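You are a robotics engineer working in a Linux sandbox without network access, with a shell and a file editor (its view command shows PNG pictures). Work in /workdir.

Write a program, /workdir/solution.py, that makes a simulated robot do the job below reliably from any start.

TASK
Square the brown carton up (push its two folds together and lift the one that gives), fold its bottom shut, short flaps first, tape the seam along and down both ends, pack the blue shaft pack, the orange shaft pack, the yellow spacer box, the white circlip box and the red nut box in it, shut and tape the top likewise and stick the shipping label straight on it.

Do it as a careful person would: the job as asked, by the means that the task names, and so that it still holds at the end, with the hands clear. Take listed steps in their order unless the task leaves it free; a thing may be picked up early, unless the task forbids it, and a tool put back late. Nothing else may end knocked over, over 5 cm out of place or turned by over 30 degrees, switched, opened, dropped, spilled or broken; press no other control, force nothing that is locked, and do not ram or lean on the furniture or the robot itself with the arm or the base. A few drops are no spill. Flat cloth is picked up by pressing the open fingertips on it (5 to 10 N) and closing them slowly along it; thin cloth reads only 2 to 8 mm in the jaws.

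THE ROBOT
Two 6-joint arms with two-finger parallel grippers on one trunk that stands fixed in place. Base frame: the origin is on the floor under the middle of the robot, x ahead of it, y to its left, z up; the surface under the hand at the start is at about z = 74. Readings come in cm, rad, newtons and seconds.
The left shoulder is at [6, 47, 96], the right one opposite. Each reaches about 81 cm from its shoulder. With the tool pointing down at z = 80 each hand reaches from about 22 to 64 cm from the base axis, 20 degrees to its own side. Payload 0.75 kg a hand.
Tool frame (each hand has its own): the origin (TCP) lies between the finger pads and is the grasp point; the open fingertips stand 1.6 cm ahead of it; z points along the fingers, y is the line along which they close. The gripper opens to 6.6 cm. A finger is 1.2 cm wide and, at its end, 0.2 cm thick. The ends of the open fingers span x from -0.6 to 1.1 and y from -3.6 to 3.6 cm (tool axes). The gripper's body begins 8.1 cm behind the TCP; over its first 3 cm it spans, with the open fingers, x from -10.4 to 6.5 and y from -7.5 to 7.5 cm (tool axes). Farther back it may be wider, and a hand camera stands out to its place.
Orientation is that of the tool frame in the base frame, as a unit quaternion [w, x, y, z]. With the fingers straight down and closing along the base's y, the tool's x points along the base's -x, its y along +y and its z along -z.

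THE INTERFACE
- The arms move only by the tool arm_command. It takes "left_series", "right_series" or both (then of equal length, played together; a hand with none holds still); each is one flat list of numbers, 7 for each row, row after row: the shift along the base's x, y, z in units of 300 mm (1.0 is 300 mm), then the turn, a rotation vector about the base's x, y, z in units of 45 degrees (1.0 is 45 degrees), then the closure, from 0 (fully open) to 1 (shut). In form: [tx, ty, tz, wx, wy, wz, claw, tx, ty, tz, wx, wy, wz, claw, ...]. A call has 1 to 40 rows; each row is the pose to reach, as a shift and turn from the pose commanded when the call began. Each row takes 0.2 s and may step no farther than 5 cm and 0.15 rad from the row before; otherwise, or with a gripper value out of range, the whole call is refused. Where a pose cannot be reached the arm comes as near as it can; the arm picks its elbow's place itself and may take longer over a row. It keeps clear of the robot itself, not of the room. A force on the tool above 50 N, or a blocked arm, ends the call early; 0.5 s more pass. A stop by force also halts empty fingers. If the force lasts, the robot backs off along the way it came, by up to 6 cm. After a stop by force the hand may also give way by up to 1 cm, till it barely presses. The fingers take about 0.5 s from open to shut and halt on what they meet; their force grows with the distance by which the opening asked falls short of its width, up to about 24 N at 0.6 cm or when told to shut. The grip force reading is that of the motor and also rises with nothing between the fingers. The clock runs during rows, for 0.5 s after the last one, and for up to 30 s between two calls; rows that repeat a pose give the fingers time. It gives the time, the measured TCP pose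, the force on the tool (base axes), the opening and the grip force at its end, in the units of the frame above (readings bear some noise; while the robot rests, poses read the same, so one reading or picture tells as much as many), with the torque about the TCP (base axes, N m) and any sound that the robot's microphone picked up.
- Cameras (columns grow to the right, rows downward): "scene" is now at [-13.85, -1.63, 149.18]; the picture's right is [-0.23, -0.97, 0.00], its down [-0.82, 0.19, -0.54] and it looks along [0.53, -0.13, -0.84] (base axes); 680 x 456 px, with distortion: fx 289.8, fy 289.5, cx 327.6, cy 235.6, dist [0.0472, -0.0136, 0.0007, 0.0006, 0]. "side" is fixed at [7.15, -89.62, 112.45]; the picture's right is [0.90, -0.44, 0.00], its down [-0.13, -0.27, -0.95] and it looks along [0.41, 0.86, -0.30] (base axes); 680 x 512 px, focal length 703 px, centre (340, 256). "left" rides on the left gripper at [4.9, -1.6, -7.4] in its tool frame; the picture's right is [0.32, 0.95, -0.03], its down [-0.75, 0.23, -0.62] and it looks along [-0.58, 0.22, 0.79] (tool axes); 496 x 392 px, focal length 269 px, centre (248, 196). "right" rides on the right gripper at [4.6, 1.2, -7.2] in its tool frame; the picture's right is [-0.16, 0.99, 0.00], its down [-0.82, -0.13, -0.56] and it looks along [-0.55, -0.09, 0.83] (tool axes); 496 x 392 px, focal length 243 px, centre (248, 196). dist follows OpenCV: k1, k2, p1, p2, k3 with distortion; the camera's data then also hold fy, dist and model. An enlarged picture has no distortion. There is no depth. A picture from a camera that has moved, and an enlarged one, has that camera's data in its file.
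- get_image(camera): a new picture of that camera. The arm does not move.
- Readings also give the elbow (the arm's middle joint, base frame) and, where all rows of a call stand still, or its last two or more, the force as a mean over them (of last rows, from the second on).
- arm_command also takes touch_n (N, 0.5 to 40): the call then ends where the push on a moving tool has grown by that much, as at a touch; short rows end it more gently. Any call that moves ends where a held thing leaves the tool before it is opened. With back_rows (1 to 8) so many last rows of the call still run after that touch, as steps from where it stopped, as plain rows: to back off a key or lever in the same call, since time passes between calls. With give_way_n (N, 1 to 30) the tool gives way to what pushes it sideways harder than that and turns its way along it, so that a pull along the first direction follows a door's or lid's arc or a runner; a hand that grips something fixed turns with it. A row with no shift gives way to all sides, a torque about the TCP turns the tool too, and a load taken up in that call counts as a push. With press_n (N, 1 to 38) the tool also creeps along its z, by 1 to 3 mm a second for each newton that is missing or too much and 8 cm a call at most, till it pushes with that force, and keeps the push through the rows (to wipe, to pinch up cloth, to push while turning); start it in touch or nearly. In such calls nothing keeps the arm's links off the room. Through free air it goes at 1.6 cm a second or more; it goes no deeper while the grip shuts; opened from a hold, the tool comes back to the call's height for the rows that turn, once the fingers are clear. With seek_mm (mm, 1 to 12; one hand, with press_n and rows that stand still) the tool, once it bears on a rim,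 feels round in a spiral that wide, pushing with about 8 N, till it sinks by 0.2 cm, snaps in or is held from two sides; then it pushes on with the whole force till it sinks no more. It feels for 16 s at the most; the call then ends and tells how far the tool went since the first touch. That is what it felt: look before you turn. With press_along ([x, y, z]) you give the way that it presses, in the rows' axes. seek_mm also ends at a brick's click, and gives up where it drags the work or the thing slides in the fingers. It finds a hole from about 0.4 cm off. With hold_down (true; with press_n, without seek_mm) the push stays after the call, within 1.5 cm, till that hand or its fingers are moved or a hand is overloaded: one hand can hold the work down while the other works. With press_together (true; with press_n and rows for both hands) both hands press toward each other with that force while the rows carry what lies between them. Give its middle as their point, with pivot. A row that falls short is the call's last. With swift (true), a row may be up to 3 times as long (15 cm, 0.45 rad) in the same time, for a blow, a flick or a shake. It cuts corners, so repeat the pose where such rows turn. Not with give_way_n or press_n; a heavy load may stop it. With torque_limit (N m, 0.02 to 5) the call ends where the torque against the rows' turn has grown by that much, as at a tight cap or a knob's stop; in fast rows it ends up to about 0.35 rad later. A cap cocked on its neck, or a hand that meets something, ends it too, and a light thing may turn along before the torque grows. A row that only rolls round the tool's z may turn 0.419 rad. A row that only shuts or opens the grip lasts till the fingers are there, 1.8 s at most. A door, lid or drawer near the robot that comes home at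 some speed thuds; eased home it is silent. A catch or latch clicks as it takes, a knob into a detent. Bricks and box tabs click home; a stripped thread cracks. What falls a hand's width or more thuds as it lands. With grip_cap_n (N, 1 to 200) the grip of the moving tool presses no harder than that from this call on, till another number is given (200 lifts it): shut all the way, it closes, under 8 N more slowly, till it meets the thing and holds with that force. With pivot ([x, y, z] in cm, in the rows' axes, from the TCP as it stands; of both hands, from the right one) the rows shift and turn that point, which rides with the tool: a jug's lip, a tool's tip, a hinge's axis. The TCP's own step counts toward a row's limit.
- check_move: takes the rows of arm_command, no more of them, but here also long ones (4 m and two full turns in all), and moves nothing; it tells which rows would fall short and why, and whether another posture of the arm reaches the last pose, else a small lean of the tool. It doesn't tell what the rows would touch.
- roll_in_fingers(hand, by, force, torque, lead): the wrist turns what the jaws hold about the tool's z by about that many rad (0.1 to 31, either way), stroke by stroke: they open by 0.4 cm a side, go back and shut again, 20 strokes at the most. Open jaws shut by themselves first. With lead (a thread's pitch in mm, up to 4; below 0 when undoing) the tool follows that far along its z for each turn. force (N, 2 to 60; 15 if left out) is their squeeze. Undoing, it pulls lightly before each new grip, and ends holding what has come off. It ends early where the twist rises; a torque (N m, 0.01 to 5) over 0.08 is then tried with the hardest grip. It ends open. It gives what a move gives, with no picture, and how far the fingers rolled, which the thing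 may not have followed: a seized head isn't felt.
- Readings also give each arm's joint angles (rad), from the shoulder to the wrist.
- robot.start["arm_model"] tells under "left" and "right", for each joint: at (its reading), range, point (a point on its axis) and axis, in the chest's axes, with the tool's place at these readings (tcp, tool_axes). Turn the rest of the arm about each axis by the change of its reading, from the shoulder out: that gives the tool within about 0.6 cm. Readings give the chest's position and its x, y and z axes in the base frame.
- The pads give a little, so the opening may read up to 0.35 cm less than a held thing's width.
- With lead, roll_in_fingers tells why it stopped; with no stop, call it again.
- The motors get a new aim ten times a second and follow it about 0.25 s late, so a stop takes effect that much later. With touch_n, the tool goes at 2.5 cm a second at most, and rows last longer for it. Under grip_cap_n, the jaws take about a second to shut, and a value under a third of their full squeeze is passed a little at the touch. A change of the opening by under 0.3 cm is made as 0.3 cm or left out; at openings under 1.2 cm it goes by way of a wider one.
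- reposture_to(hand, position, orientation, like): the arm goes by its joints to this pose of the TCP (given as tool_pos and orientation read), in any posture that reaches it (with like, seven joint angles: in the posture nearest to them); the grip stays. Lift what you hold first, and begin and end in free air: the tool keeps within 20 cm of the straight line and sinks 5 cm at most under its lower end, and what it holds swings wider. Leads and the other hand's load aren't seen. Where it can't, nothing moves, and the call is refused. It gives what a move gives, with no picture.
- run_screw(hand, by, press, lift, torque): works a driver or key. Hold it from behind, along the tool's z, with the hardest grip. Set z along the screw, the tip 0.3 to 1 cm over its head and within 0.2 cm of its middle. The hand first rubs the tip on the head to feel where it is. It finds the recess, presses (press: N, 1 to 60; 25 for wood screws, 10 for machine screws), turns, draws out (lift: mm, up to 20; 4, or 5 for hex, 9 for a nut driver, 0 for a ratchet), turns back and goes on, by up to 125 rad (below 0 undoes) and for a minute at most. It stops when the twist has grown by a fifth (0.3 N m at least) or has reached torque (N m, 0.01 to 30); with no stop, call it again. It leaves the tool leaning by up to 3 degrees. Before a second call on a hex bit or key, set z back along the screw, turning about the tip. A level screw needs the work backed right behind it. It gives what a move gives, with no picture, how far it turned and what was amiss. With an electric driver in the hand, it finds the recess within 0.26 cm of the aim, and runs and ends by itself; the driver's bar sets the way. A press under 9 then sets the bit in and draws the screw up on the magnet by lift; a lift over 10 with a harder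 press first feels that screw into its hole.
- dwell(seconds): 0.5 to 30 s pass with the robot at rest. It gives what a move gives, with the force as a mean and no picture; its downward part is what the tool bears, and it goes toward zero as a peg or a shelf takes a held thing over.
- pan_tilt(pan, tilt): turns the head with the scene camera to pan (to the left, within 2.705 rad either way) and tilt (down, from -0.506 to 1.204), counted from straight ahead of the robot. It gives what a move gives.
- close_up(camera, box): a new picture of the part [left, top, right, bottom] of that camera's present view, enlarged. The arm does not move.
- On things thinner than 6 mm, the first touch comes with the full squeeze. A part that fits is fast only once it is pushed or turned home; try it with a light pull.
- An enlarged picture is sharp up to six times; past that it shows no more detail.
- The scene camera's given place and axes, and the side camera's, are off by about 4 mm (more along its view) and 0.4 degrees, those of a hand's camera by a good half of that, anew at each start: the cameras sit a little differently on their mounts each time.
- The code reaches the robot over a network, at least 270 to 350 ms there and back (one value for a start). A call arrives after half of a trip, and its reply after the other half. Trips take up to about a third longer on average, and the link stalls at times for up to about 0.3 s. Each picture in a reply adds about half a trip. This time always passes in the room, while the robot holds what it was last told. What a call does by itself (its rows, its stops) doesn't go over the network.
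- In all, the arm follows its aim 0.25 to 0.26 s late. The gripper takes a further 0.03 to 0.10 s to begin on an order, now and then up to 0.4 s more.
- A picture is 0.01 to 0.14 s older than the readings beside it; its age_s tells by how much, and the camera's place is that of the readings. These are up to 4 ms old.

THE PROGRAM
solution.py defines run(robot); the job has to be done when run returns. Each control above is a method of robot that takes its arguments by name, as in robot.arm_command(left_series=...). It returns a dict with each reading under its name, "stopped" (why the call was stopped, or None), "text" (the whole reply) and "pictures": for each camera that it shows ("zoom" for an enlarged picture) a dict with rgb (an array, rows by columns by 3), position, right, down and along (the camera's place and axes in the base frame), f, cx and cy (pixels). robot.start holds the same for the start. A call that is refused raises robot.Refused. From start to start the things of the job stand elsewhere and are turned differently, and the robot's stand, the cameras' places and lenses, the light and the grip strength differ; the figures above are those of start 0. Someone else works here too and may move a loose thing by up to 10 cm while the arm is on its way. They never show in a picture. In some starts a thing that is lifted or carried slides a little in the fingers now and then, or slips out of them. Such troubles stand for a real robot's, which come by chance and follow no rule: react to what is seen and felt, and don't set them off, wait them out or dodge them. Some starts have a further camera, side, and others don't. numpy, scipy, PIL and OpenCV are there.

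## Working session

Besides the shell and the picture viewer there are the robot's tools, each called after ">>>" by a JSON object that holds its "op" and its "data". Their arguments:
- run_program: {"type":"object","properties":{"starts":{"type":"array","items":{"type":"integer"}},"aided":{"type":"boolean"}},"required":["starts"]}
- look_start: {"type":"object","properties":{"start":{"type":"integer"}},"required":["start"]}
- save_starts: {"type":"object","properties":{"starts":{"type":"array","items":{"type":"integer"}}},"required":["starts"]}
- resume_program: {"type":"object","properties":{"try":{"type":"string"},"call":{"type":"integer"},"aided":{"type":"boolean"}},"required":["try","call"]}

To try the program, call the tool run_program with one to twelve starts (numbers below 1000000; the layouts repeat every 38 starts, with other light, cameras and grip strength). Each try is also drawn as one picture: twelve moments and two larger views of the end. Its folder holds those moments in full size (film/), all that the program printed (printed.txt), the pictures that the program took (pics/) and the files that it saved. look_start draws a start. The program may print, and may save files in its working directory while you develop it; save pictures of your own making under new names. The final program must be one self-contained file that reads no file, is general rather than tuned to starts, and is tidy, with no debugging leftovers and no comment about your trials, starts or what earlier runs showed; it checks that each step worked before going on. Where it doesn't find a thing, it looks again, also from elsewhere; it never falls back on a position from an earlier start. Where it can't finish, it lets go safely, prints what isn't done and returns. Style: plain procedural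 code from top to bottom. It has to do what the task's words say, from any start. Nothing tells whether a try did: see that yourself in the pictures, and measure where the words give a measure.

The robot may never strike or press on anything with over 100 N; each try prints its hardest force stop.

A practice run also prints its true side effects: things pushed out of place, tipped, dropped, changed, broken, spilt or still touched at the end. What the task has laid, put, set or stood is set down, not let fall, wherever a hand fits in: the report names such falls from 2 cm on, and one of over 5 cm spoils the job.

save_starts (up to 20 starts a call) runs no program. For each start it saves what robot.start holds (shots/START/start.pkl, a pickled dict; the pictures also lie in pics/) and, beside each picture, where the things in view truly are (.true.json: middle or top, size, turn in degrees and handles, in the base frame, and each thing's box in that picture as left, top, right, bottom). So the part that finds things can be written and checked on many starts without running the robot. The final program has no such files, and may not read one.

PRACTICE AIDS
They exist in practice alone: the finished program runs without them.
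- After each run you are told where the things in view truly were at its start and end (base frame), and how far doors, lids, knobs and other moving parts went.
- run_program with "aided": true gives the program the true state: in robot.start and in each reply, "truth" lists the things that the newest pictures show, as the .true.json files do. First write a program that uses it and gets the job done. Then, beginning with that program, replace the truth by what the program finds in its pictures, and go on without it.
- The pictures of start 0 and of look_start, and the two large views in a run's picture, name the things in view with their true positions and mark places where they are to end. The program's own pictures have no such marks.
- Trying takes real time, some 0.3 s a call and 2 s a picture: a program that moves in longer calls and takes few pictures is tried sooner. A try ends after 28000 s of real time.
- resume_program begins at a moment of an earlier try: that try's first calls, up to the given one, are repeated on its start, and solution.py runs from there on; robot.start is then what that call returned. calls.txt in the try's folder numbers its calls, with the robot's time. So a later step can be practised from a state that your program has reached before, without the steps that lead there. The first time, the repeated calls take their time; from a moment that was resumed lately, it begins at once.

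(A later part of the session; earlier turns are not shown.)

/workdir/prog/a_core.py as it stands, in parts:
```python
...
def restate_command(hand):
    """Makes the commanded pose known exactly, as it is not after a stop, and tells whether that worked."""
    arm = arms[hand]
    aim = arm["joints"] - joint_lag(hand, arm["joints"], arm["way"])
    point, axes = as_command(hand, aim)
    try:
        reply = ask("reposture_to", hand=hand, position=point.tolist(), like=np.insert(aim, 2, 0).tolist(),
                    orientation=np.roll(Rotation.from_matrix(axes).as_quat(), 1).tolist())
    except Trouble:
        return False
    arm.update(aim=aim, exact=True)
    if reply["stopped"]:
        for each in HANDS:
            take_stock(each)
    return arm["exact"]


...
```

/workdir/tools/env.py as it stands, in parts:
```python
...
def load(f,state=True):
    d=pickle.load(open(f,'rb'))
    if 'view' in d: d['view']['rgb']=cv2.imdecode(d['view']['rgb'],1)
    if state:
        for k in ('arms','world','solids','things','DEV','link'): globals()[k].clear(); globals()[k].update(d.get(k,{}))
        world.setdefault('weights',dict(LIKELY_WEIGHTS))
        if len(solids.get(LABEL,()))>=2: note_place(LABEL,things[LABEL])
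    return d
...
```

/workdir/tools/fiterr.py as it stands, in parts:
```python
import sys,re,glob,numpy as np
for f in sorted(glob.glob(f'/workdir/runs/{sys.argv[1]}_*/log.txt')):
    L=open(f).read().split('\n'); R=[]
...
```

>>> {"op": "run_program", "data": {"starts": [116,117,118,119,121,122,123,124,125,127,129,133]}}

```text
start 116: the program ran to its end; ended at 1665 s after 690 calls; force stops 0; side effects: none; picture: runs/124_start116/film.png
truly, at the start (base frame, cm): brown carton middle [39.2, -3.6, 73.5], turned -78.0 degrees; blue shaft pack middle [64.4, 8.8, 74.5], turned -94.0 degrees; brown carton inside top [34.9, -4.5, 81.7], turned -78.0 degrees; orange shaft pack middle [62.0, -21.5, 74.5], turned -94.0 degrees; yellow spacer box middle [35.0, 24.2, 75.1], turned -111.0 degrees; white circlip box middle [44.2, 35.8, 75.1], turned 123.0 degrees; red nut box middle [46.3, 18.8, 75.2], turned 29.0 degrees; shipping label middle [60.5, 33.8, 80.7], turned -114.0 degrees; brown carton left bottom flap middle [29.5, 0.0, 74.2], turned to 0.0 degrees (shut 90.0, open 0.0); brown carton front bottom flap middle [30.3, -5.5, 73.5], turned to 0.0 degrees (shut 90.0, open 0.0); brown carton left wall middle [38.1, 1.8, 74.2], turned to 2.0 degrees (shut 90.0, open 0.0); brown carton back bottom flap middle [33.6, -21.1, 74.5], turned to 0.0 degrees (shut 90.0, open 0.0); brown carton left top flap middle [46.6, 3.6, 74.2], turned to 0.0 degrees (shut 90.0, open 0.0); brown carton back wall middle [42.6, -19.2, 74.5], turned to 178.0 degrees (shut 90.0, open 0.0); brown carton front top flap middle [48.1, -1.7, 73.5], turned to 0.0 degrees (shut 90.0, open 0.0); brown carton right bottom flap middle [35.2, -26.5, 73.8], turned to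 -0.0 degrees (shut 90.0, open 0.0)
truly, at the end (base frame, cm): brown carton middle [43.9, -10.7, 78.6], turned -53.0 degrees; blue shaft pack middle [35.3, -17.2, 75.5], turned -53.0 degrees; brown carton inside top [37.3, -15.6, 74.1], turned -53.0 degrees; orange shaft pack middle [39.4, -14.4, 75.5], turned -53.0 degrees; yellow spacer box middle [42.7, -22.8, 78.8], turned -53.0 degrees; white circlip box middle [32.5, -8.7, 78.8], turned -53.0 degrees; red nut box middle [37.5, -15.9, 78.8], turned -54.0 degrees; shipping label middle [40.4, -13.5, 83.8], turned -142.0 degrees
truly, parts that move: brown carton left bottom flap turns from 90 (shut) to 0 (open) degrees: 0 at the start, -14.1 to 103.7 on the way, 89.7 at the end; brown carton front bottom flap turns from 90 (shut) to 0 (open) degrees: 0 at the start, -0.2 to 90.3 on the way, 90 at the end; brown carton left wall turns from 90 (shut) to 0 (open) degrees: 2 at the start, 2 to 98.7 on the way, 89.9 at the end; brown carton back bottom flap turns from 90 (shut) to 0 (open) degrees: 0 at the start, -0.3 to 90.3 on the way, 90 at the end; brown carton left top flap turns from 90 (shut) to 0 (open) degrees: 0 at the start, -15.1 to 103.8 on the way, 89.9 at the end; brown carton back wall turns from 90 (shut) to 0 (open) degrees: 178 at the start, 45 to 178 on the way, 90.1 at the end; brown carton front top flap turns from 90 (shut) to 0 (open) degrees: 0 at the start, -9.6 to 90.3 on the way, 90.2 at the end; brown carton right bottom flap turns from 90 (shut) to 0 (open) degrees: -0 at the start, -14.9 to 109.1 on the way, 89.7 at the end

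start 117: the program ran to its end; ended at 1661 s after 691 calls; force stops 0; side effects: none; picture: runs/124_start117/film.png
truly, at the start (base frame, cm): brown carton middle [44.3, -4.4, 75.3], turned -93.0 degrees; blue shaft pack middle [66.6, -18.9, 76.3], turned 105.0 degrees; brown carton inside top [39.9, -4.1, 83.4], turned -93.0 degrees; orange shaft pack middle [64.2, 7.1, 76.3], turned 109.0 degrees; yellow spacer box middle [43.3, 18.3, 76.8], turned 49.0 degrees; white circlip box middle [54.3, 20.8, 76.8], turned -101.0 degrees; red nut box middle [32.0, 27.3, 76.8], turned -105.0 degrees; shipping label middle [67.1, 27.7, 82.4], turned -81.0 degrees; brown carton back bottom flap middle [34.4, -19.9, 76.2], turned to 0.0 degrees (shut 90.0, open 0.0); brown carton back wall middle [43.6, -20.3, 76.2], turned to 178.0 degrees (shut 90.0, open 0.0); brown carton right bottom flap middle [34.6, -25.4, 75.5], turned to -0.0 degrees (shut 90.0, open 0.0); brown carton right wall middle [43.3, -25.9, 75.5], turned to 2.0 degrees (shut 90.0, open 0.0); brown carton front bottom flap middle [35.2, -3.9, 75.3], turned to 0.0 degrees (shut 90.0, open 0.0); brown carton back top flap middle [52.7, -20.8, 76.2], turned to 0.0 degrees (shut 90.0, open 0.0); brown carton left bottom flap middle [35.8, 1.6, 75.9], turned to 0.0 degrees (shut 90.0, open 0.0); brown carton left wall middle [44.6, 1.1, 75.9], turned to 2.0 degrees (shut 90.0, open 0.0)
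truly, at the end (base frame, cm): brown carton middle [45.7, -12.3, 80.3], turned -52.0 degrees; blue shaft pack middle [41.6, -15.4, 77.2], turned 127.0 degrees; brown carton inside top [39.3, -17.3, 75.9], turned -52.0 degrees; orange shaft pack middle [37.3, -18.6, 77.2], turned 128.0 degrees; yellow spacer box middle [44.5, -23.7, 80.5], turned 128.0 degrees; white circlip box middle [34.1, -10.4, 80.5], turned 127.0 degrees; red nut box middle [39.2, -17.3, 80.5], turned -53.0 degrees; shipping label middle [42.2, -14.7, 85.6], turned -142.0 degrees
truly, parts that move: brown carton back bottom flap turns from 90 (shut) to 0 (open) degrees: 0 at the start, -1.2 to 90.3 on the way, 90 at the end; brown carton back wall turns from 90 (shut) to 0 (open) degrees: 178 at the start, 45 to 178 on the way, 88 at the end; brown carton right bottom flap turns from 90 (shut) to 0 (open) degrees: -0 at the start, -10 to 109.6 on the way, 89.7 at the end; brown carton right wall turns from 90 (shut) to 0 (open) degrees: 2 at the start, 2 to 135 on the way, 92 at the end; brown carton front bottom flap turns from 90 (shut) to 0 (open) degrees: 0 at the start, -0.8 to 90.3 on the way, 90 at the end; brown carton back top flap turns from 90 (shut) to 0 (open) degrees: 0 at the start, -10.5 to 90.3 on the way, 90.1 at the end; brown carton left bottom flap turns from 90 (shut) to 0 (open) degrees: 0 at the start, -14.5 to 103.1 on the way, 89.7 at the end; brown carton left wall turns from 90 (shut) to 0 (open) degrees: 2 at the start, 2 to 99.4 on the way, 92 at the end
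Trouble in packing the orange shaft pack: the white circlip box was moved.

start 118: the program ran to its end; ended at 1827 s after 772 calls; force stops 0; side effects: none; picture: runs/124_start118/film.png
truly, at the start (base frame, cm): blue shaft pack middle [65.5, -36.8, 76.4], turned 90.0 degrees; brown carton inside top [44.1, -19.8, 83.5], turned -90.0 degrees; orange shaft pack middle [64.5, -9.1, 76.4], turned 99.0 degrees; yellow spacer box middle [41.3, 10.6, 76.9], turned 6.0 degrees; white circlip box middle [47.6, 3.0, 76.9], turned 9.0 degrees; red nut box middle [32.8, 11.8, 76.9], turned -74.0 degrees; shipping label middle [61.3, 13.5, 82.5], turned -108.0 degrees; brown carton back bottom flap middle [39.4, -35.8, 76.3], turned to 0.0 degrees (shut 90.0, open 0.0); brown carton front bottom flap middle [39.5, -19.8, 75.4], turned to 0.0 degrees (shut 90.0, open 0.0); brown carton back wall middle [48.5, -35.8, 76.3], turned to 178.0 degrees (shut 90.0, open 0.0); brown carton right bottom flap middle [39.7, -41.3, 75.6], turned to -0.0 degrees (shut 90.0, open 0.0); brown carton left bottom flap middle [39.9, -14.3, 76.0], turned to 0.0 degrees (shut 90.0, open 0.0); brown carton right wall middle [48.5, -41.3, 75.6], turned to 2.0 degrees (shut 90.0, open 0.0); brown carton left wall middle [48.6, -14.3, 76.0], turned to 2.0 degrees (shut 90.0, open 0.0); brown carton back top flap middle [57.6, -35.9, 76.3], turned to 0.0 degrees (shut 90.0, open 0.0); brown carton front top flap middle [57.7, -19.9, 75.4], turned to 0.0 degrees (shut 90.0, open 0.0)
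truly, at the end (base frame, cm): brown carton middle [44.4, -12.0, 80.4], turned -52.0 degrees; blue shaft pack middle [35.6, -18.6, 77.3], turned -52.0 degrees; brown carton inside top [38.0, -17.0, 76.0], turned -52.0 degrees; orange shaft pack middle [39.9, -15.3, 77.3], turned 128.0 degrees; yellow spacer box middle [33.3, -9.7, 80.6], turned -52.0 degrees; white circlip box middle [43.9, -22.9, 80.6], turned -51.0 degrees; red nut box middle [38.1, -16.8, 80.6], turned 128.0 degrees; shipping label middle [41.2, -14.4, 85.7], turned -141.0 degrees
truly, parts that move: brown carton back bottom flap turns from 90 (shut) to 0 (open) degrees: 0 at the start, 0 to 90.3 on the way, 90 at the end; brown carton front bottom flap turns from 90 (shut) to 0 (open) degrees: 0 at the start, 0 to 90.3 on the way, 90 at the end; brown carton back wall turns from 90 (shut) to 0 (open) degrees: 178 at the start, 45 to 178 on the way, 88.7 at the end; brown carton right bottom flap turns from 90 (shut) to 0 (open) degrees: -0 at the start, -14.9 to 108.9 on the way, 89.7 at the end; brown carton left bottom flap turns from 90 (shut) to 0 (open) degrees: 0 at the start, -14.7 to 104.6 on the way, 89.7 at the end; brown carton right wall turns from 90 (shut) to 0 (open) degrees: 2 at the start, 2 to 135 on the way, 91.3 at the end; brown carton left wall turns from 90 (shut) to 0 (open) degrees: 2 at the start, 2 to 97.7 on the way, 91.3 at the end; brown carton back top flap turns from 90 (shut) to 0 (open) degrees: 0 at the start, -9.2 to 90.3 on the way, 90.1 at the end
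Trouble in shutting and taping its top: stopped in row 7 (right hand): the held thing left the tool; the commanded pose is now the measured one.

start 119: the program ran to its end; ended at 1781 s after 717 calls; force stops 0; side effects: none; picture: runs/124_start119/film.png
truly, at the start (base frame, cm): brown carton middle [43.5, 1.7, 73.4], turned -77.0 degrees; blue shaft pack middle [67.6, -13.6, 74.4], turned -75.0 degrees; brown carton inside top [39.2, 0.7, 81.6], turned -77.0 degrees; orange shaft pack middle [61.4, 11.9, 74.4], turned -75.0 degrees; yellow spacer box middle [25.7, 23.6, 74.9], turned -79.0 degrees; white circlip box middle [37.3, 21.7, 74.9], turned 106.0 degrees; red nut box middle [48.7, 23.3, 74.9], turned -151.0 degrees; shipping label middle [45.2, 36.1, 80.5], turned -77.0 degrees; label feeder middle [47.8, 36.7, 76.8], turned -77.0 degrees; brown carton back bottom flap middle [38.4, -16.0, 74.3], turned to 0.0 degrees (shut 90.0, open 0.0); brown carton front bottom flap middle [34.6, -0.4, 73.4], turned to 0.0 degrees (shut 90.0, open 0.0); brown carton left bottom flap middle [33.7, 5.0, 74.1], turned to 0.0 degrees (shut 90.0, open 0.0); brown carton back wall middle [47.2, -13.8, 74.3], turned to 178.0 degrees (shut 90.0, open 0.0); brown carton right bottom flap middle [40.0, -21.2, 73.7], turned to -0.0 degrees (shut 90.0, open 0.0); brown carton left wall middle [42.2, 7.1, 74.1], turned to 2.0 degrees (shut 90.0, open 0.0); brown carton right wall middle [48.5, -19.2, 73.7], turned to 2.0 degrees (shut 90.0, open 0.0)
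truly, at the end (base frame, cm): brown carton middle [44.3, -12.2, 78.4], turned -52.0 degrees; blue shaft pack middle [35.4, -18.6, 75.3], turned -52.0 degrees; brown carton inside top [37.9, -17.2, 74.0], turned -52.0 degrees; orange shaft pack middle [39.9, -15.4, 75.3], turned -53.0 degrees; yellow spacer box middle [32.7, -10.2, 78.7], turned 127.0 degrees; white circlip box middle [42.7, -23.9, 78.7], turned 128.0 degrees; red nut box middle [37.9, -17.2, 78.7], turned -52.0 degrees; shipping label middle [40.9, -14.7, 83.7], turned -142.0 degrees
truly, parts that move: brown carton back bottom flap turns from 90 (shut) to 0 (open) degrees: 0 at the start, -0.5 to 90.3 on the way, 90 at the end; brown carton front bottom flap turns from 90 (shut) to 0 (open) degrees: 0 at the start, -0.3 to 90.3 on the way, 90 at the end; brown carton left bottom flap turns from 90 (shut) to 0 (open) degrees: 0 at the start, -14.3 to 104.8 on the way, 89.7 at the end; brown carton back wall turns from 90 (shut) to 0 (open) degrees: 178 at the start, 45 to 178 on the way, 88.2 at the end; brown carton right bottom flap turns from 90 (shut) to 0 (open) degrees: -0 at the start, -10.5 to 110.6 on the way, 89.7 at the end; brown carton left wall turns from 90 (shut) to 0 (open) degrees: 2 at the start, 2 to 98.8 on the way, 91.8 at the end; brown carton right wall turns from 90 (shut) to 0 (open) degrees: 2 at the start, 2 to 135 on the way, 91.8 at the end; brown carton back top flap turns from 90 (shut) to 0 (open) degrees: 0 at the start, -9.9 to 90.3 on the way, 90.1 at the end

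start 121: the program ran to its end; ended at 1825 s after 755 calls; force stops 0; side effects: none; picture: runs/124_start121/film.png
truly, at the start (base frame, cm): brown carton middle [42.6, -2.1, 75.2], turned -80.0 degrees; blue shaft pack middle [63.1, 11.5, 76.3], turned -101.0 degrees; brown carton inside top [38.2, -2.8, 83.4], turned -80.0 degrees; orange shaft pack middle [60.9, -18.2, 76.3], turned -83.0 degrees; yellow spacer box middle [34.7, 27.1, 76.8], turned -33.0 degrees; white circlip box middle [43.4, 21.6, 76.8], turned 72.0 degrees; red nut box middle [38.6, 35.6, 76.8], turned -74.0 degrees; shipping label middle [55.6, 32.4, 82.4], turned -58.0 degrees; brown carton front bottom flap middle [33.6, -3.6, 75.2], turned to 0.0 degrees (shut 90.0, open 0.0); brown carton left bottom flap middle [33.1, 1.9, 75.9], turned to 0.0 degrees (shut 90.0, open 0.0); label feeder middle [57.8, 33.7, 78.6], turned -58.0 degrees; brown carton back bottom flap middle [36.3, -19.4, 76.2], turned to 0.0 degrees (shut 90.0, open 0.0); brown carton left wall middle [41.7, 3.4, 75.9], turned to 2.0 degrees (shut 90.0, open 0.0); brown carton back wall middle [45.3, -17.8, 76.2], turned to 178.0 degrees (shut 90.0, open 0.0); brown carton right bottom flap middle [37.7, -24.7, 75.5], turned to -0.0 degrees (shut 90.0, open 0.0); brown carton left top flap middle [50.3, 4.8, 75.9], turned to 0.0 degrees (shut 90.0, open 0.0)
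truly, at the end (base frame, cm): brown carton middle [44.1, -11.5, 80.3], turned -52.0 degrees; blue shaft pack middle [35.5, -18.0, 77.2], turned -53.0 degrees; brown carton inside top [37.6, -16.6, 75.8], turned -52.0 degrees; orange shaft pack middle [39.4, -14.7, 77.2], turned -51.0 degrees; yellow spacer box middle [32.5, -9.7, 80.5], turned -52.0 degrees; white circlip box middle [43.0, -23.5, 80.5], turned -53.0 degrees; red nut box middle [37.7, -16.6, 80.5], turned -52.0 degrees; shipping label middle [40.5, -14.2, 85.6], turned -141.0 degrees; red tape gun middle [46.0, -44.5, 77.8], turned -22.0 degrees
truly, parts that move: brown carton front bottom flap turns from 90 (shut) to 0 (open) degrees: 0 at the start, 0 to 90.3 on the way, 90 at the end; brown carton left bottom flap turns from 90 (shut) to 0 (open) degrees: 0 at the start, -15.6 to 103.5 on the way, 89.7 at the end; brown carton back bottom flap turns from 90 (shut) to 0 (open) degrees: 0 at the start, -0.5 to 90.3 on the way, 90 at the end; brown carton left wall turns from 90 (shut) to 0 (open) degrees: 2 at the start, 2 to 98.2 on the way, 92 at the end; brown carton back wall turns from 90 (shut) to 0 (open) degrees: 178 at the start, 45 to 178 on the way, 88 at the end; brown carton right bottom flap turns from 90 (shut) to 0 (open) degrees: -0 at the start, -10.8 to 108.2 on the way, 89.7 at the end; brown carton left top flap turns from 90 (shut) to 0 (open) degrees: 0 at the start, -15.3 to 103.6 on the way, 90 at the end; brown carton right wall turns from 90 (shut) to 0 (open) degrees: 2 at the start, 2 to 135 on the way, 92 at the end

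start 122: the program ran to its end; ended at 1701 s after 732 calls; force stops 0; side effects: none; picture: runs/124_start122/film.png
truly, at the start (base frame, cm): brown carton middle [38.7, -18.4, 74.7], turned -90.0 degrees; blue shaft pack middle [63.4, -12.0, 75.7], turned -98.0 degrees; brown carton inside top [34.2, -18.4, 82.8], turned -90.0 degrees; orange shaft pack middle [62.7, -39.9, 75.7], turned -109.0 degrees; yellow spacer box middle [43.5, 11.8, 76.3], turned 3.0 degrees; white circlip box middle [45.2, 21.9, 76.3], turned -88.0 degrees; red nut box middle [33.9, 12.0, 76.3], turned 27.0 degrees; shipping label middle [58.5, 13.9, 81.8], turned -70.0 degrees; brown carton back wall middle [38.6, -34.4, 75.6], turned to 178.0 degrees (shut 90.0, open 0.0); brown carton back top flap middle [47.7, -34.5, 75.6], turned to 0.0 degrees (shut 90.0, open 0.0); brown carton front top flap middle [47.8, -18.5, 74.7], turned to 0.0 degrees (shut 90.0, open 0.0); brown carton left wall middle [38.7, -12.9, 75.3], turned to 2.0 degrees (shut 90.0, open 0.0); brown carton back bottom flap middle [29.4, -34.4, 75.6], turned to 0.0 degrees (shut 90.0, open 0.0); brown carton left top flap middle [47.4, -13.0, 75.3], turned to 0.0 degrees (shut 90.0, open 0.0); brown carton front bottom flap middle [29.5, -18.4, 74.7], turned to 0.0 degrees (shut 90.0, open 0.0); brown carton left bottom flap middle [29.9, -12.9, 75.3], turned to 0.0 degrees (shut 90.0, open 0.0)
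truly, at the end (base frame, cm): brown carton middle [44.8, -11.9, 79.7], turned -52.0 degrees; blue shaft pack middle [40.9, -15.4, 76.6], turned -54.0 degrees; brown carton inside top [38.3, -16.9, 75.3], turned -52.0 degrees; orange shaft pack middle [36.4, -18.6, 76.6], turned 127.0 degrees; yellow spacer box middle [33.3, -10.4, 80.0], turned 127.0 degrees; white circlip box middle [38.5, -17.1, 80.0], turned -53.0 degrees; red nut box middle [43.8, -24.0, 80.0], turned -52.0 degrees; shipping label middle [41.3, -14.7, 85.0], turned -141.0 degrees
truly, parts that move: brown carton back wall turns from 90 (shut) to 0 (open) degrees: 178 at the start, 45 to 178 on the way, 90.1 at the end; brown carton back top flap turns from 90 (shut) to 0 (open) degrees: 0 at the start, -10.1 to 90.3 on the way, 90.1 at the end; brown carton front top flap turns from 90 (shut) to 0 (open) degrees: 0 at the start, -8.2 to 90.3 on the way, 90.2 at the end; brown carton left wall turns from 90 (shut) to 0 (open) degrees: 2 at the start, 2 to 98.7 on the way, 89.9 at the end; brown carton back bottom flap turns from 90 (shut) to 0 (open) degrees: 0 at the start, -0.1 to 90.3 on the way, 90 at the end; brown carton left top flap turns from 90 (shut) to 0 (open) degrees: 0 at the start, -15.6 to 103.1 on the way, 89.9 at the end; brown carton front bottom flap turns from 90 (shut) to 0 (open) degrees: 0 at the start, 0 to 90.3 on the way, 90 at the end; brown carton left bottom flap turns from 90 (shut) to 0 (open) degrees: 0 at the start, -15.3 to 103.1 on the way, 89.7 at the end

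start 123: the program ran to its end; ended at 1572 s after 646 calls; force stops 0; side effects: none; picture: runs/124_start123/film.png
truly, at the start (base frame, cm): brown carton middle [44.7, 4.1, 74.8], turned -97.0 degrees; blue shaft pack middle [65.1, 14.7, 75.8], turned -92.0 degrees; brown carton inside top [40.3, 4.7, 83.0], turned -97.0 degrees; orange shaft pack middle [65.3, -16.9, 75.8], turned -92.0 degrees; yellow spacer box middle [43.5, 27.1, 76.3], turned 31.0 degrees; white circlip box middle [44.1, 39.6, 76.3], turned 73.0 degrees; red nut box middle [53.8, 29.4, 76.3], turned 66.0 degrees; shipping label middle [64.6, 38.2, 81.9], turned -81.0 degrees; brown carton back bottom flap middle [33.5, -10.6, 75.7], turned to 0.0 degrees (shut 90.0, open 0.0); brown carton front bottom flap middle [35.6, 5.3, 74.8], turned to 0.0 degrees (shut 90.0, open 0.0); brown carton back wall middle [42.6, -11.8, 75.7], turned to 178.0 degrees (shut 90.0, open 0.0); brown carton left bottom flap middle [36.7, 10.7, 75.5], turned to 0.0 degrees (shut 90.0, open 0.0); brown carton right bottom flap middle [33.2, -16.1, 75.1], turned to -0.0 degrees (shut 90.0, open 0.0); brown carton left wall middle [45.4, 9.6, 75.5], turned to 2.0 degrees (shut 90.0, open 0.0); brown carton back top flap middle [51.7, -12.9, 75.7], turned to 0.0 degrees (shut 90.0, open 0.0); brown carton front top flap middle [53.7, 2.9, 74.8], turned to 0.0 degrees (shut 90.0, open 0.0)
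truly, at the end (base frame, cm): brown carton middle [45.2, -11.3, 79.8], turned -53.0 degrees; blue shaft pack middle [36.1, -17.6, 76.7], turned -54.0 degrees; brown carton inside top [38.7, -16.2, 75.4], turned -53.0 degrees; orange shaft pack middle [40.6, -14.7, 76.7], turned -53.0 degrees; yellow spacer box middle [43.6, -23.2, 80.0], turned 126.0 degrees; white circlip box middle [33.8, -9.0, 80.0], turned 127.0 degrees; red nut box middle [38.4, -16.5, 80.0], turned -53.0 degrees; shipping label middle [41.7, -13.8, 85.1], turned -142.0 degrees
truly, parts that move: brown carton back bottom flap turns from 90 (shut) to 0 (open) degrees: 0 at the start, 0 to 90.3 on the way, 90 at the end; brown carton front bottom flap turns from 90 (shut) to 0 (open) degrees: 0 at the start, 0 to 90.3 on the way, 90 at the end; brown carton back wall turns from 90 (shut) to 0 (open) degrees: 178 at the start, 45 to 178 on the way, 88 at the end; brown carton left bottom flap turns from 90 (shut) to 0 (open) degrees: 0 at the start, -14.3 to 102.5 on the way, 89.7 at the end; brown carton right bottom flap turns from 90 (shut) to 0 (open) degrees: -0 at the start, -10.2 to 107 on the way, 89.7 at the end; brown carton left wall turns from 90 (shut) to 0 (open) degrees: 2 at the start, 2 to 99 on the way, 92 at the end; brown carton back top flap turns from 90 (shut) to 0 (open) degrees: 0 at the start, -9.6 to 90.3 on the way, 90.1 at the end; brown carton front top flap turns from 90 (shut) to 0 (open) degrees: 0 at the start, -9.1 to 90.3 on the way, 90.2 at the end

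start 124: the program ran to its end; ended at 1620 s after 684 calls; force stops 0; side effects: none; picture: runs/124_start124/film.png
truly, at the start (base frame, cm): brown carton middle [42.1, -16.6, 74.5], turned -120.0 degrees; blue shaft pack middle [55.9, -40.1, 75.6], turned -108.0 degrees; brown carton inside top [38.3, -14.4, 82.7], turned -120.0 degrees; orange shaft pack middle [61.4, -14.3, 75.6], turned -104.0 degrees; yellow spacer box middle [37.3, 18.6, 76.0], turned -66.0 degrees; white circlip box middle [33.8, 9.3, 76.0], turned -10.0 degrees; red nut box middle [46.0, 9.0, 76.0], turned 86.0 degrees; shipping label middle [59.4, 18.9, 81.7], turned -102.0 degrees; brown carton back bottom flap middle [26.2, -25.8, 75.5], turned to 0.0 degrees (shut 90.0, open 0.0); brown carton left bottom flap middle [37.4, -7.5, 75.2], turned to 0.0 degrees (shut 90.0, open 0.0); brown carton front bottom flap middle [34.3, -12.0, 74.5], turned to 0.0 degrees (shut 90.0, open 0.0); brown carton back wall middle [34.1, -30.5, 75.5], turned to 178.0 degrees (shut 90.0, open 0.0); brown carton right bottom flap middle [23.8, -30.8, 74.8], turned to -0.0 degrees (shut 90.0, open 0.0); brown carton left wall middle [44.9, -11.9, 75.2], turned to 2.0 degrees (shut 90.0, open 0.0); brown carton back top flap middle [42.0, -35.1, 75.5], turned to 0.0 degrees (shut 90.0, open 0.0); label feeder middle [61.9, 18.3, 77.9], turned -102.0 degrees
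truly, at the end (base frame, cm): brown carton middle [43.8, -11.8, 79.6], turned -52.0 degrees; blue shaft pack middle [39.4, -15.0, 76.5], turned 127.0 degrees; brown carton inside top [37.4, -16.8, 75.1], turned -52.0 degrees; orange shaft pack middle [35.4, -18.2, 76.5], turned -53.0 degrees; yellow spacer box middle [32.4, -9.9, 79.8], turned 128.0 degrees; white circlip box middle [37.5, -16.6, 79.8], turned 128.0 degrees; red nut box middle [42.7, -23.6, 79.8], turned -52.0 degrees; shipping label middle [40.3, -14.3, 84.9], turned -142.0 degrees; red tape gun middle [36.8, -62.1, 77.1], turned -57.0 degrees
truly, parts that move: brown carton back bottom flap turns from 90 (shut) to 0 (open) degrees: 0 at the start, -0.4 to 90.3 on the way, 90 at the end; brown carton left bottom flap turns from 90 (shut) to 0 (open) degrees: 0 at the start, -14.4 to 103 on the way, 89.7 at the end; brown carton front bottom flap turns from 90 (shut) to 0 (open) degrees: 0 at the start, 0 to 90.3 on the way, 90 at the end; brown carton back wall turns from 90 (shut) to 0 (open) degrees: 178 at the start, 45 to 178 on the way, 88 at the end; brown carton right bottom flap turns from 90 (shut) to 0 (open) degrees: -0 at the start, -15.4 to 109 on the way, 89.7 at the end; brown carton left wall turns from 90 (shut) to 0 (open) degrees: 2 at the start, 2 to 98.9 on the way, 92 at the end; brown carton back top flap turns from 90 (shut) to 0 (open) degrees: 0 at the start, -9.7 to 90.3 on the way, 90.1 at the end; brown carton front top flap turns from 90 (shut) to 0 (open) degrees: 0 at the start, -8.9 to 90.3 on the way, 90.2 at the end
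Trouble in making room: the white circlip box was moved.

start 125: the program ran to its end; ended at 1671 s after 689 calls; force stops 0; side effects: none; picture: runs/124_start125/film.png
truly, at the start (base frame, cm): brown carton middle [38.9, -7.7, 74.3], turned -100.0 degrees; blue shaft pack middle [60.5, -25.2, 75.3], turned -102.0 degrees; brown carton inside top [34.5, -6.9, 82.5], turned -100.0 degrees; orange shaft pack middle [56.6, -3.4, 75.3], turned -100.0 degrees; yellow spacer box middle [35.9, 28.7, 75.8], turned 153.0 degrees; white circlip box middle [49.7, 10.0, 75.9], turned -41.0 degrees; red nut box middle [65.8, 12.0, 75.8], turned -27.0 degrees; shipping label middle [54.2, 23.1, 81.5], turned -100.0 degrees; brown carton back wall middle [36.1, -23.4, 75.3], turned to 178.0 degrees (shut 90.0, open 0.0); brown carton back top flap middle [45.1, -25.0, 75.3], turned to 0.0 degrees (shut 90.0, open 0.0); brown carton back bottom flap middle [27.1, -21.8, 75.3], turned to 0.0 degrees (shut 90.0, open 0.0); brown carton front top flap middle [47.9, -9.3, 74.3], turned to 0.0 degrees (shut 90.0, open 0.0); brown carton front bottom flap middle [29.9, -6.1, 74.3], turned to 0.0 degrees (shut 90.0, open 0.0); brown carton left wall middle [39.9, -2.2, 75.0], turned to 2.0 degrees (shut 90.0, open 0.0); label feeder middle [56.8, 22.7, 77.7], turned -100.0 degrees; brown carton left top flap middle [48.5, -3.8, 75.0], turned to 0.0 degrees (shut 90.0, open 0.0)
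truly, at the end (base frame, cm): brown carton middle [44.1, -12.0, 79.4], turned -53.0 degrees; blue shaft pack middle [35.6, -18.7, 76.3], turned -53.0 degrees; brown carton inside top [37.6, -17.0, 74.9], turned -53.0 degrees; orange shaft pack middle [39.7, -15.5, 76.3], turned -52.0 degrees; yellow spacer box middle [43.0, -24.0, 79.5], turned 127.0 degrees; white circlip box middle [32.7, -10.4, 79.5], turned -53.0 degrees; shipping label middle [40.7, -14.8, 84.6], turned -142.0 degrees; red tape gun middle [34.6, -51.9, 76.8], turned 8.0 degrees
truly, parts that move: brown carton back wall turns from 90 (shut) to 0 (open) degrees: 178 at the start, 45 to 178 on the way, 90.7 at the end; brown carton back top flap turns from 90 (shut) to 0 (open) degrees: 0 at the start, -10.3 to 90.3 on the way, 90.1 at the end; brown carton back bottom flap turns from 90 (shut) to 0 (open) degrees: 0 at the start, 0 to 90.3 on the way, 90 at the end; brown carton front top flap turns from 90 (shut) to 0 (open) degrees: 0 at the start, -9.4 to 90.3 on the way, 90.2 at the end; brown carton front bottom flap turns from 90 (shut) to 0 (open) degrees: 0 at the start, 0 to 90.3 on the way, 90 at the end; brown carton left wall turns from 90 (shut) to 0 (open) degrees: 2 at the start, 2 to 99.3 on the way, 89.3 at the end; brown carton left top flap turns from 90 (shut) to 0 (open) degrees: 0 at the start, -15.2 to 104 on the way, 89.9 at the end; brown carton left bottom flap turns from 90 (shut) to 0 (open) degrees: 0 at the start, -15.1 to 104.7 on the way, 89.7 at the end

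start 127: the program ran to its end; ended at 1825 s after 783 calls; force stops 0; side effects: none; picture: runs/124_start127/film.png
truly, at the start (base frame, cm): blue shaft pack middle [61.2, 15.3, 74.9], turned -100.0 degrees; brown carton inside top [37.4, -8.1, 82.1], turned -89.0 degrees; orange shaft pack middle [62.0, -18.4, 74.9], turned 91.0 degrees; yellow spacer box middle [29.4, 11.2, 75.6], turned 25.0 degrees; white circlip box middle [35.4, 31.5, 75.5], turned -34.0 degrees; red nut box middle [38.9, 17.2, 75.5], turned -65.0 degrees; shipping label middle [47.7, 28.5, 81.1], turned -88.0 degrees; label feeder middle [50.3, 28.6, 77.3], turned -88.0 degrees; brown carton front bottom flap middle [32.8, -8.2, 73.9], turned to 0.0 degrees (shut 90.0, open 0.0); brown carton left bottom flap middle [33.0, -2.7, 74.6], turned to 0.0 degrees (shut 90.0, open 0.0); brown carton left wall middle [41.8, -2.5, 74.6], turned to 2.0 degrees (shut 90.0, open 0.0); brown carton back bottom flap middle [33.1, -24.2, 74.9], turned to 0.0 degrees (shut 90.0, open 0.0); brown carton back wall middle [42.3, -23.9, 74.9], turned to 178.0 degrees (shut 90.0, open 0.0); brown carton front top flap middle [51.0, -7.7, 73.9], turned to 0.0 degrees (shut 90.0, open 0.0); brown carton left top flap middle [50.5, -2.2, 74.6], turned to 0.0 degrees (shut 90.0, open 0.0); brown carton right bottom flap middle [33.7, -29.7, 74.2], turned to -0.0 degrees (shut 90.0, open 0.0)
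truly, at the end (base frame, cm): brown carton middle [44.2, -12.6, 79.0], turned -53.0 degrees; blue shaft pack middle [40.1, -16.1, 75.9], turned -56.0 degrees; brown carton inside top [37.7, -17.5, 74.5], turned -53.0 degrees; orange shaft pack middle [35.7, -19.2, 75.9], turned -54.0 degrees; yellow spacer box middle [42.9, -24.8, 79.2], turned -54.0 degrees; white circlip box middle [32.7, -11.0, 79.2], turned -54.0 degrees; red nut box middle [37.8, -18.0, 79.2], turned 126.0 degrees; shipping label middle [40.5, -15.2, 84.2], turned -143.0 degrees
truly, parts that move: brown carton front bottom flap turns from 90 (shut) to 0 (open) degrees: 0 at the start, -1 to 90.3 on the way, 90 at the end; brown carton left bottom flap turns from 90 (shut) to 0 (open) degrees: 0 at the start, -14 to 105.1 on the way, 89.7 at the end; brown carton left wall turns from 90 (shut) to 0 (open) degrees: 2 at the start, 2 to 98.7 on the way, 89.7 at the end; brown carton back bottom flap turns from 90 (shut) to 0 (open) degrees: 0 at the start, -0.9 to 90.3 on the way, 90 at the end; brown carton back wall turns from 90 (shut) to 0 (open) degrees: 178 at the start, 45.6 to 178 on the way, 90.3 at the end; brown carton front top flap turns from 90 (shut) to 0 (open) degrees: 0 at the start, -9.9 to 90.3 on the way, 90.2 at the end; brown carton left top flap turns from 90 (shut) to 0 (open) degrees: 0 at the start, -15.4 to 105.7 on the way, 89.9 at the end; brown carton right bottom flap turns from 90 (shut) to 0 (open) degrees: -0 at the start, -10.4 to 107.8 on the way, 89.7 at the end

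start 129: the program ran to its end; ended at 1721 s after 705 calls; force stops 0; side effects: none; picture: runs/124_start129/film.png
truly, at the start (base frame, cm): brown carton middle [46.7, -3.0, 75.3], turned -86.0 degrees; blue shaft pack middle [66.7, 12.0, 76.3], turned 95.0 degrees; brown carton inside top [42.3, -3.4, 83.5], turned -86.0 degrees; orange shaft pack middle [69.5, -18.8, 76.3], turned -72.0 degrees; yellow spacer box middle [37.2, 23.6, 76.7], turned 82.0 degrees; white circlip box middle [46.9, 34.8, 76.7], turned -90.0 degrees; red nut box middle [47.1, 20.9, 76.7], turned -145.0 degrees; shipping label middle [58.6, 33.3, 82.4], turned -98.0 degrees; label feeder middle [61.2, 32.9, 78.7], turned -98.0 degrees; brown carton front bottom flap middle [37.6, -3.7, 75.3], turned to 0.0 degrees (shut 90.0, open 0.0); brown carton left bottom flap middle [37.6, 1.8, 76.0], turned to 0.0 degrees (shut 90.0, open 0.0); brown carton left wall middle [46.3, 2.5, 76.0], turned to 2.0 degrees (shut 90.0, open 0.0); brown carton back bottom flap middle [38.8, -19.7, 76.3], turned to 0.0 degrees (shut 90.0, open 0.0); brown carton left top flap middle [55.0, 3.1, 76.0], turned to 0.0 degrees (shut 90.0, open 0.0); brown carton right bottom flap middle [39.6, -25.1, 75.6], turned to -0.0 degrees (shut 90.0, open 0.0); brown carton back wall middle [47.9, -19.0, 76.3], turned to 178.0 degrees (shut 90.0, open 0.0)
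truly, at the end (base frame, cm): brown carton middle [48.4, -10.8, 80.4], turned -52.0 degrees; blue shaft pack middle [39.7, -17.4, 77.3], turned 128.0 degrees; brown carton inside top [42.0, -15.8, 75.9], turned -52.0 degrees; orange shaft pack middle [44.1, -14.2, 77.3], turned -51.0 degrees; yellow spacer box middle [47.3, -22.6, 80.4], turned 127.0 degrees; white circlip box middle [36.8, -9.4, 80.4], turned 128.0 degrees; red nut box middle [42.0, -16.1, 80.4], turned 127.0 degrees; shipping label middle [44.9, -13.4, 85.6], turned -141.0 degrees
truly, parts that move: brown carton front bottom flap turns from 90 (shut) to 0 (open) degrees: 0 at the start, 0 to 90.3 on the way, 90 at the end; brown carton left bottom flap turns from 90 (shut) to 0 (open) degrees: 0 at the start, -14.7 to 103.1 on the way, 89.7 at the end; brown carton left wall turns from 90 (shut) to 0 (open) degrees: 2 at the start, 2 to 98.4 on the way, 91.3 at the end; brown carton back bottom flap turns from 90 (shut) to 0 (open) degrees: 0 at the start, -0.5 to 90.3 on the way, 90 at the end; brown carton left top flap turns from 90 (shut) to 0 (open) degrees: 0 at the start, -15.4 to 103 on the way, 89.9 at the end; brown carton right bottom flap turns from 90 (shut) to 0 (open) degrees: -0 at the start, -15.1 to 108.4 on the way, 89.7 at the end; brown carton back wall turns from 90 (shut) to 0 (open) degrees: 178 at the start, 45 to 178 on the way, 88.7 at the end; brown carton right wall turns from 90 (shut) to 0 (open) degrees: 2 at the start, 2 to 135 on the way, 91.3 at the end

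start 133: the program ran to its end; ended at 1841 s after 763 calls; force stops 0; side effects: none; picture: runs/124_start133/film.png
truly, at the start (base frame, cm): brown carton middle [44.0, -22.2, 75.2], turned -111.0 degrees; blue shaft pack middle [67.8, -17.3, 76.2], turned -114.0 degrees; brown carton inside top [39.8, -20.6, 83.3], turned -111.0 degrees; orange shaft pack middle [58.6, -42.1, 76.2], turned -92.0 degrees; yellow spacer box middle [34.0, 0.0, 76.8], turned -98.0 degrees; white circlip box middle [43.8, 18.2, 76.6], turned -158.0 degrees; red nut box middle [44.5, 9.2, 76.6], turned -81.0 degrees; shipping label middle [59.4, 11.2, 82.3], turned -79.0 degrees; brown carton front bottom flap middle [35.5, -19.0, 75.2], turned to 0.0 degrees (shut 90.0, open 0.0); brown carton left bottom flap middle [37.8, -13.9, 75.8], turned to 0.0 degrees (shut 90.0, open 0.0); brown carton back bottom flap middle [29.8, -33.9, 76.1], turned to 0.0 degrees (shut 90.0, open 0.0); brown carton left wall middle [45.9, -17.0, 75.8], turned to 2.0 degrees (shut 90.0, open 0.0); brown carton back wall middle [38.4, -37.1, 76.1], turned to 178.0 degrees (shut 90.0, open 0.0); brown carton right bottom flap middle [28.3, -39.2, 75.4], turned to -0.0 degrees (shut 90.0, open 0.0); brown carton front top flap middle [52.6, -25.4, 75.2], turned to 0.0 degrees (shut 90.0, open 0.0); brown carton left top flap middle [54.1, -20.1, 75.8], turned to 0.0 degrees (shut 90.0, open 0.0)
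truly, at the end (base frame, cm): brown carton middle [45.2, -12.1, 80.2], turned -53.0 degrees; blue shaft pack middle [36.5, -19.0, 77.1], turned -51.0 degrees; brown carton inside top [38.7, -17.0, 75.8], turned -53.0 degrees; orange shaft pack middle [40.9, -15.5, 77.1], turned -53.0 degrees; yellow spacer box middle [34.0, -10.6, 80.4], turned 127.0 degrees; white circlip box middle [38.6, -16.8, 80.4], turned -53.0 degrees; red nut box middle [43.9, -24.3, 80.4], turned 127.0 degrees; shipping label middle [41.7, -14.9, 85.5], turned -142.0 degrees; red tape gun middle [42.9, -64.7, 77.7], turned 33.0 degrees
truly, parts that move: brown carton front bottom flap turns from 90 (shut) to 0 (open) degrees: 0 at the start, -0.4 to 90.3 on the way, 90 at the end; brown carton left bottom flap turns from 90 (shut) to 0 (open) degrees: 0 at the start, -13.8 to 102.4 on the way, 89.7 at the end; brown carton back bottom flap turns from 90 (shut) to 0 (open) degrees: 0 at the start, -0.6 to 90.3 on the way, 90 at the end; brown carton left wall turns from 90 (shut) to 0 (open) degrees: 2 at the start, 2 to 97.2 on the way, 89.6 at the end; brown carton back wall turns from 90 (shut) to 0 (open) degrees: 178 at the start, 45 to 178 on the way, 90.4 at the end; brown carton right bottom flap turns from 90 (shut) to 0 (open) degrees: -0 at the start, -11 to 108.9 on the way, 89.7 at the end; brown carton front top flap turns from 90 (shut) to 0 (open) degrees: 0 at the start, -9 to 90.3 on the way, 90.2 at the end; brown carton left top flap turns from 90 (shut) to 0 (open) degrees: 0 at the start, -14.9 to 103.1 on the way, 89.9 at the end
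```

```bash
cd /workdir && cmp solution.py /tmp/sol_124.py && echo same; for d in runs/124_*; do echo "$(basename $d): $(cat $d/printed.txt | tr '\n' '|' | cut -c1-200)"; done; ls runs/124_start118 runs/124_start118/film; ls runs/124_start118/pics | tail -45 | tr '\n' ' '; echo; grep -n -i -E 'left the tool|thud' runs/124_*/calls.txt | cut -c1-220 | head -20; tail -3 runs/124_start118/calls.txt | cut -c1-200
```

```text
same
124_start116: 
124_start117: Trouble in packing the orange shaft pack: the white circlip box was moved.|
124_start118: Trouble in shutting and taping its top: stopped in row 7 (right hand): the held thing left the tool; the commanded pose is now the measured one.|
124_start119: 
124_start121: 
124_start122: 
124_start123: 
124_start124: Trouble in making room: the white circlip box was moved.|
124_start125: 
124_start127: 
124_start129: 
124_start133: 
runs/124_start118:
calls.txt
film
film.png
pics
printed.txt
solution.py

runs/124_start118/film:
00_0s.png
01_42s.png
02_92s.png
03_158s.png
04_257s.png
05_401s.png
06_652s.png
07_807s.png
08_997s.png
09_1230s.png
10_1520s.png
11_1827s.png
727_zoom.png 729_zoom.json 729_zoom.png 730_zoom.json 730_zoom.png 736_zoom.json 736_zoom.png 748_zoom.json 748_zoom.png 749_zoom.json 749_zoom.png 756_zoom.json 756_zoom.png 763_zoom.json 763_zoom.png 786_zoom.json 786_zoom.png 787_zoom.json 787_zoom.png 788_zoom.json 788_zoom.png 790_right.json 790_right.png 792_zoom.json 792_zoom.png 793_zoom.json 793_zoom.png 795_right.json 795_right.png 797_right.json 797_right.png 806_zoom.json 806_zoom.png 807_zoom.json 807_zoom.png 810_left.json 810_left.png 815_zoom.json 815_zoom.png 816_zoom.json 816_zoom.png 837_zoom.json 837_zoom.png 838_zoom.json 838_zoom.png 
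770 1825.2 s arm_command
771 1825.5 s close_up
772 1826.3 s close_up
```

View /workdir/runs/124_start118/film.png

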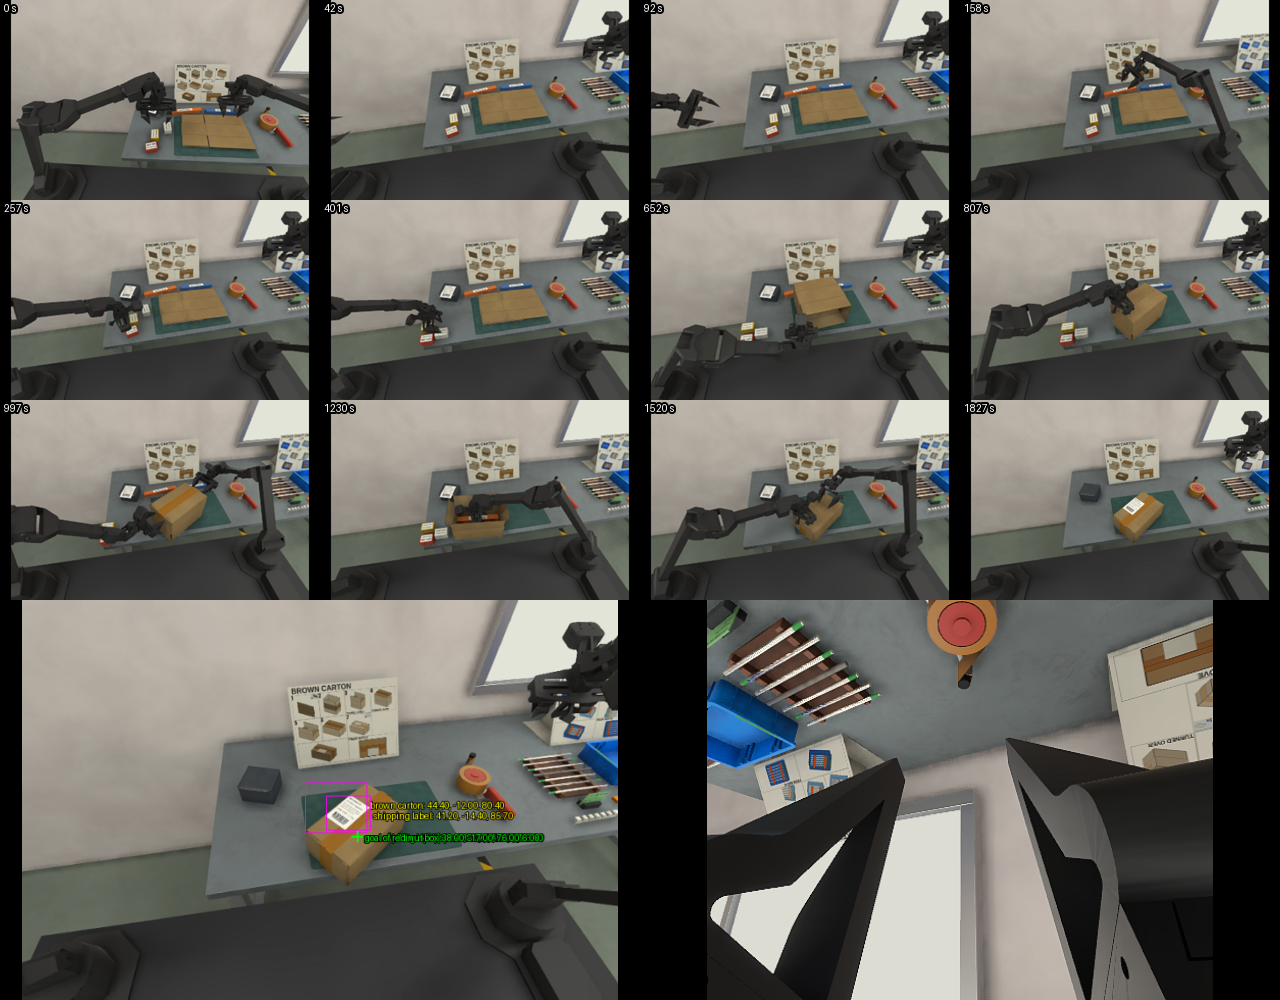

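```bash
cd /workdir && awk '$1>=700 && $1<=745' runs/124_start118/calls.txt | cut -c1-150; grep -h -i stop runs/124_*/calls.txt | cut -c1-160 | head -20; ls runs/124_start118/pics | grep png | tail -18 | tr '\n' ' '
```

```text
700 1649.1 s arm_command
701 1651.0 s arm_command
702 1652.7 s arm_command
703 1657.6 s arm_command
704 1665.1 s arm_command
705 1669.0 s arm_command
706 1671.6 s arm_command
707 1672.6 s arm_command
708 1674.6 s arm_command
709 1675.8 s arm_command
710 1677.7 s arm_command
711 1679.6 s arm_command
712 1680.6 s reposture_to
713 1686.7 s arm_command
714 1687.8 s arm_command
715 1689.0 s arm_command
716 1690.7 s arm_command
717 1692.0 s arm_command
718 1693.8 s arm_command
719 1695.1 s arm_command
720 1696.8 s arm_command
721 1697.1 s close_up
722 1702.1 s close_up
723 1702.6 s close_up
724 1708.1 s arm_command
725 1708.4 s get_image
726 1713.5 s arm_command
727 1713.8 s close_up
728 1714.5 s close_up
729 1721.0 s arm_command
730 1721.3 s get_image
731 1723.2 s arm_command
732 1723.5 s get_image
733 1725.8 s arm_command
734 1727.8 s arm_command
735 1730.5 s arm_command
736 1731.7 s arm_command
737 1733.6 s arm_command
738 1735.8 s arm_command
739 1741.5 s arm_command
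740 1742.6 s arm_command
741 1742.9 s close_up
742 1743.7 s close_up
743 1745.2 s reposture_to
744 1749.7 s arm_command
745 1750.0 s get_image
749_zoom.png 756_zoom.png 763_zoom.png 786_zoom.png 787_zoom.png 788_zoom.png 790_right.png 792_zoom.png 793_zoom.png 795_right.png 797_right.png 806_zoom.png 807_zoom.png 810_left.png 815_zoom.png 816_zoom.png 837_zoom.png 838_zoom.png 
```

```bash
cd /workdir && cat > tools/check.py <<'EOF'
# check.py RUNNO first last : per try: bottom top/left, bottom right end, top right end, final
import sys,glob,json,numpy as np,cv2,re
dirs=sorted(glob.glob(f'/workdir/runs/{sys.argv[1]}_*'),key=lambda d:int(d.split('start')[-1]))[int(sys.argv[2]):int(sys.argv[3])]
rows=[]
for d in dirs:
    js=sorted(glob.glob(d+'/pics/*.json'),key=lambda f:int(f.split('/')[-1].split('_')[0])); js=[j for j in js if 'true' not in j]
    ends=[]
    for k,j in enumerate(js):
        if j.endswith('right.json'):
            c=json.load(open(j)); a=np.array(c['along']); p=np.array(c['position'])
            if a[:2]@[-0.61,0.79]>0.55 and -48<p[1]<-25: ends.append(k)
    pics=[js[ends[0]-1],js[ends[0]],js[ends[-1]],js[-2]]
    ims=[cv2.resize(cv2.imread(p[:-4]+'png'),(400,280),interpolation=cv2.INTER_AREA) for p in pics]
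    cv2.putText(ims[0],d.split('start')[-1]+f' ({len(ends)})',(5,22),0,0.7,(0,255,255),2); rows.append(np.hstack(ims))
cv2.imwrite(f'/workdir/v/check_{sys.argv[1]}_{sys.argv[2]}.png',np.vstack(rows))
EOF
head -c 400 runs/124_start118/pics/790_right.json; for k in 0 4 8; do python3 tools/check.py 124 $k $((k+4)); done; ls v/check*
```

```text
{"position": [53.63, -39.82, 94.04], "right": [-0.9193, -0.393, 0.0204], "down": [-0.17, 0.4433, 0.8801], "along": [-0.355, 0.8056, -0.4743], "f": 280.5, "cx": 248.0, "cy": 196.0, "age_s": 0.025}v/check_124_0.png
v/check_124_4.png
v/check_124_8.png
```

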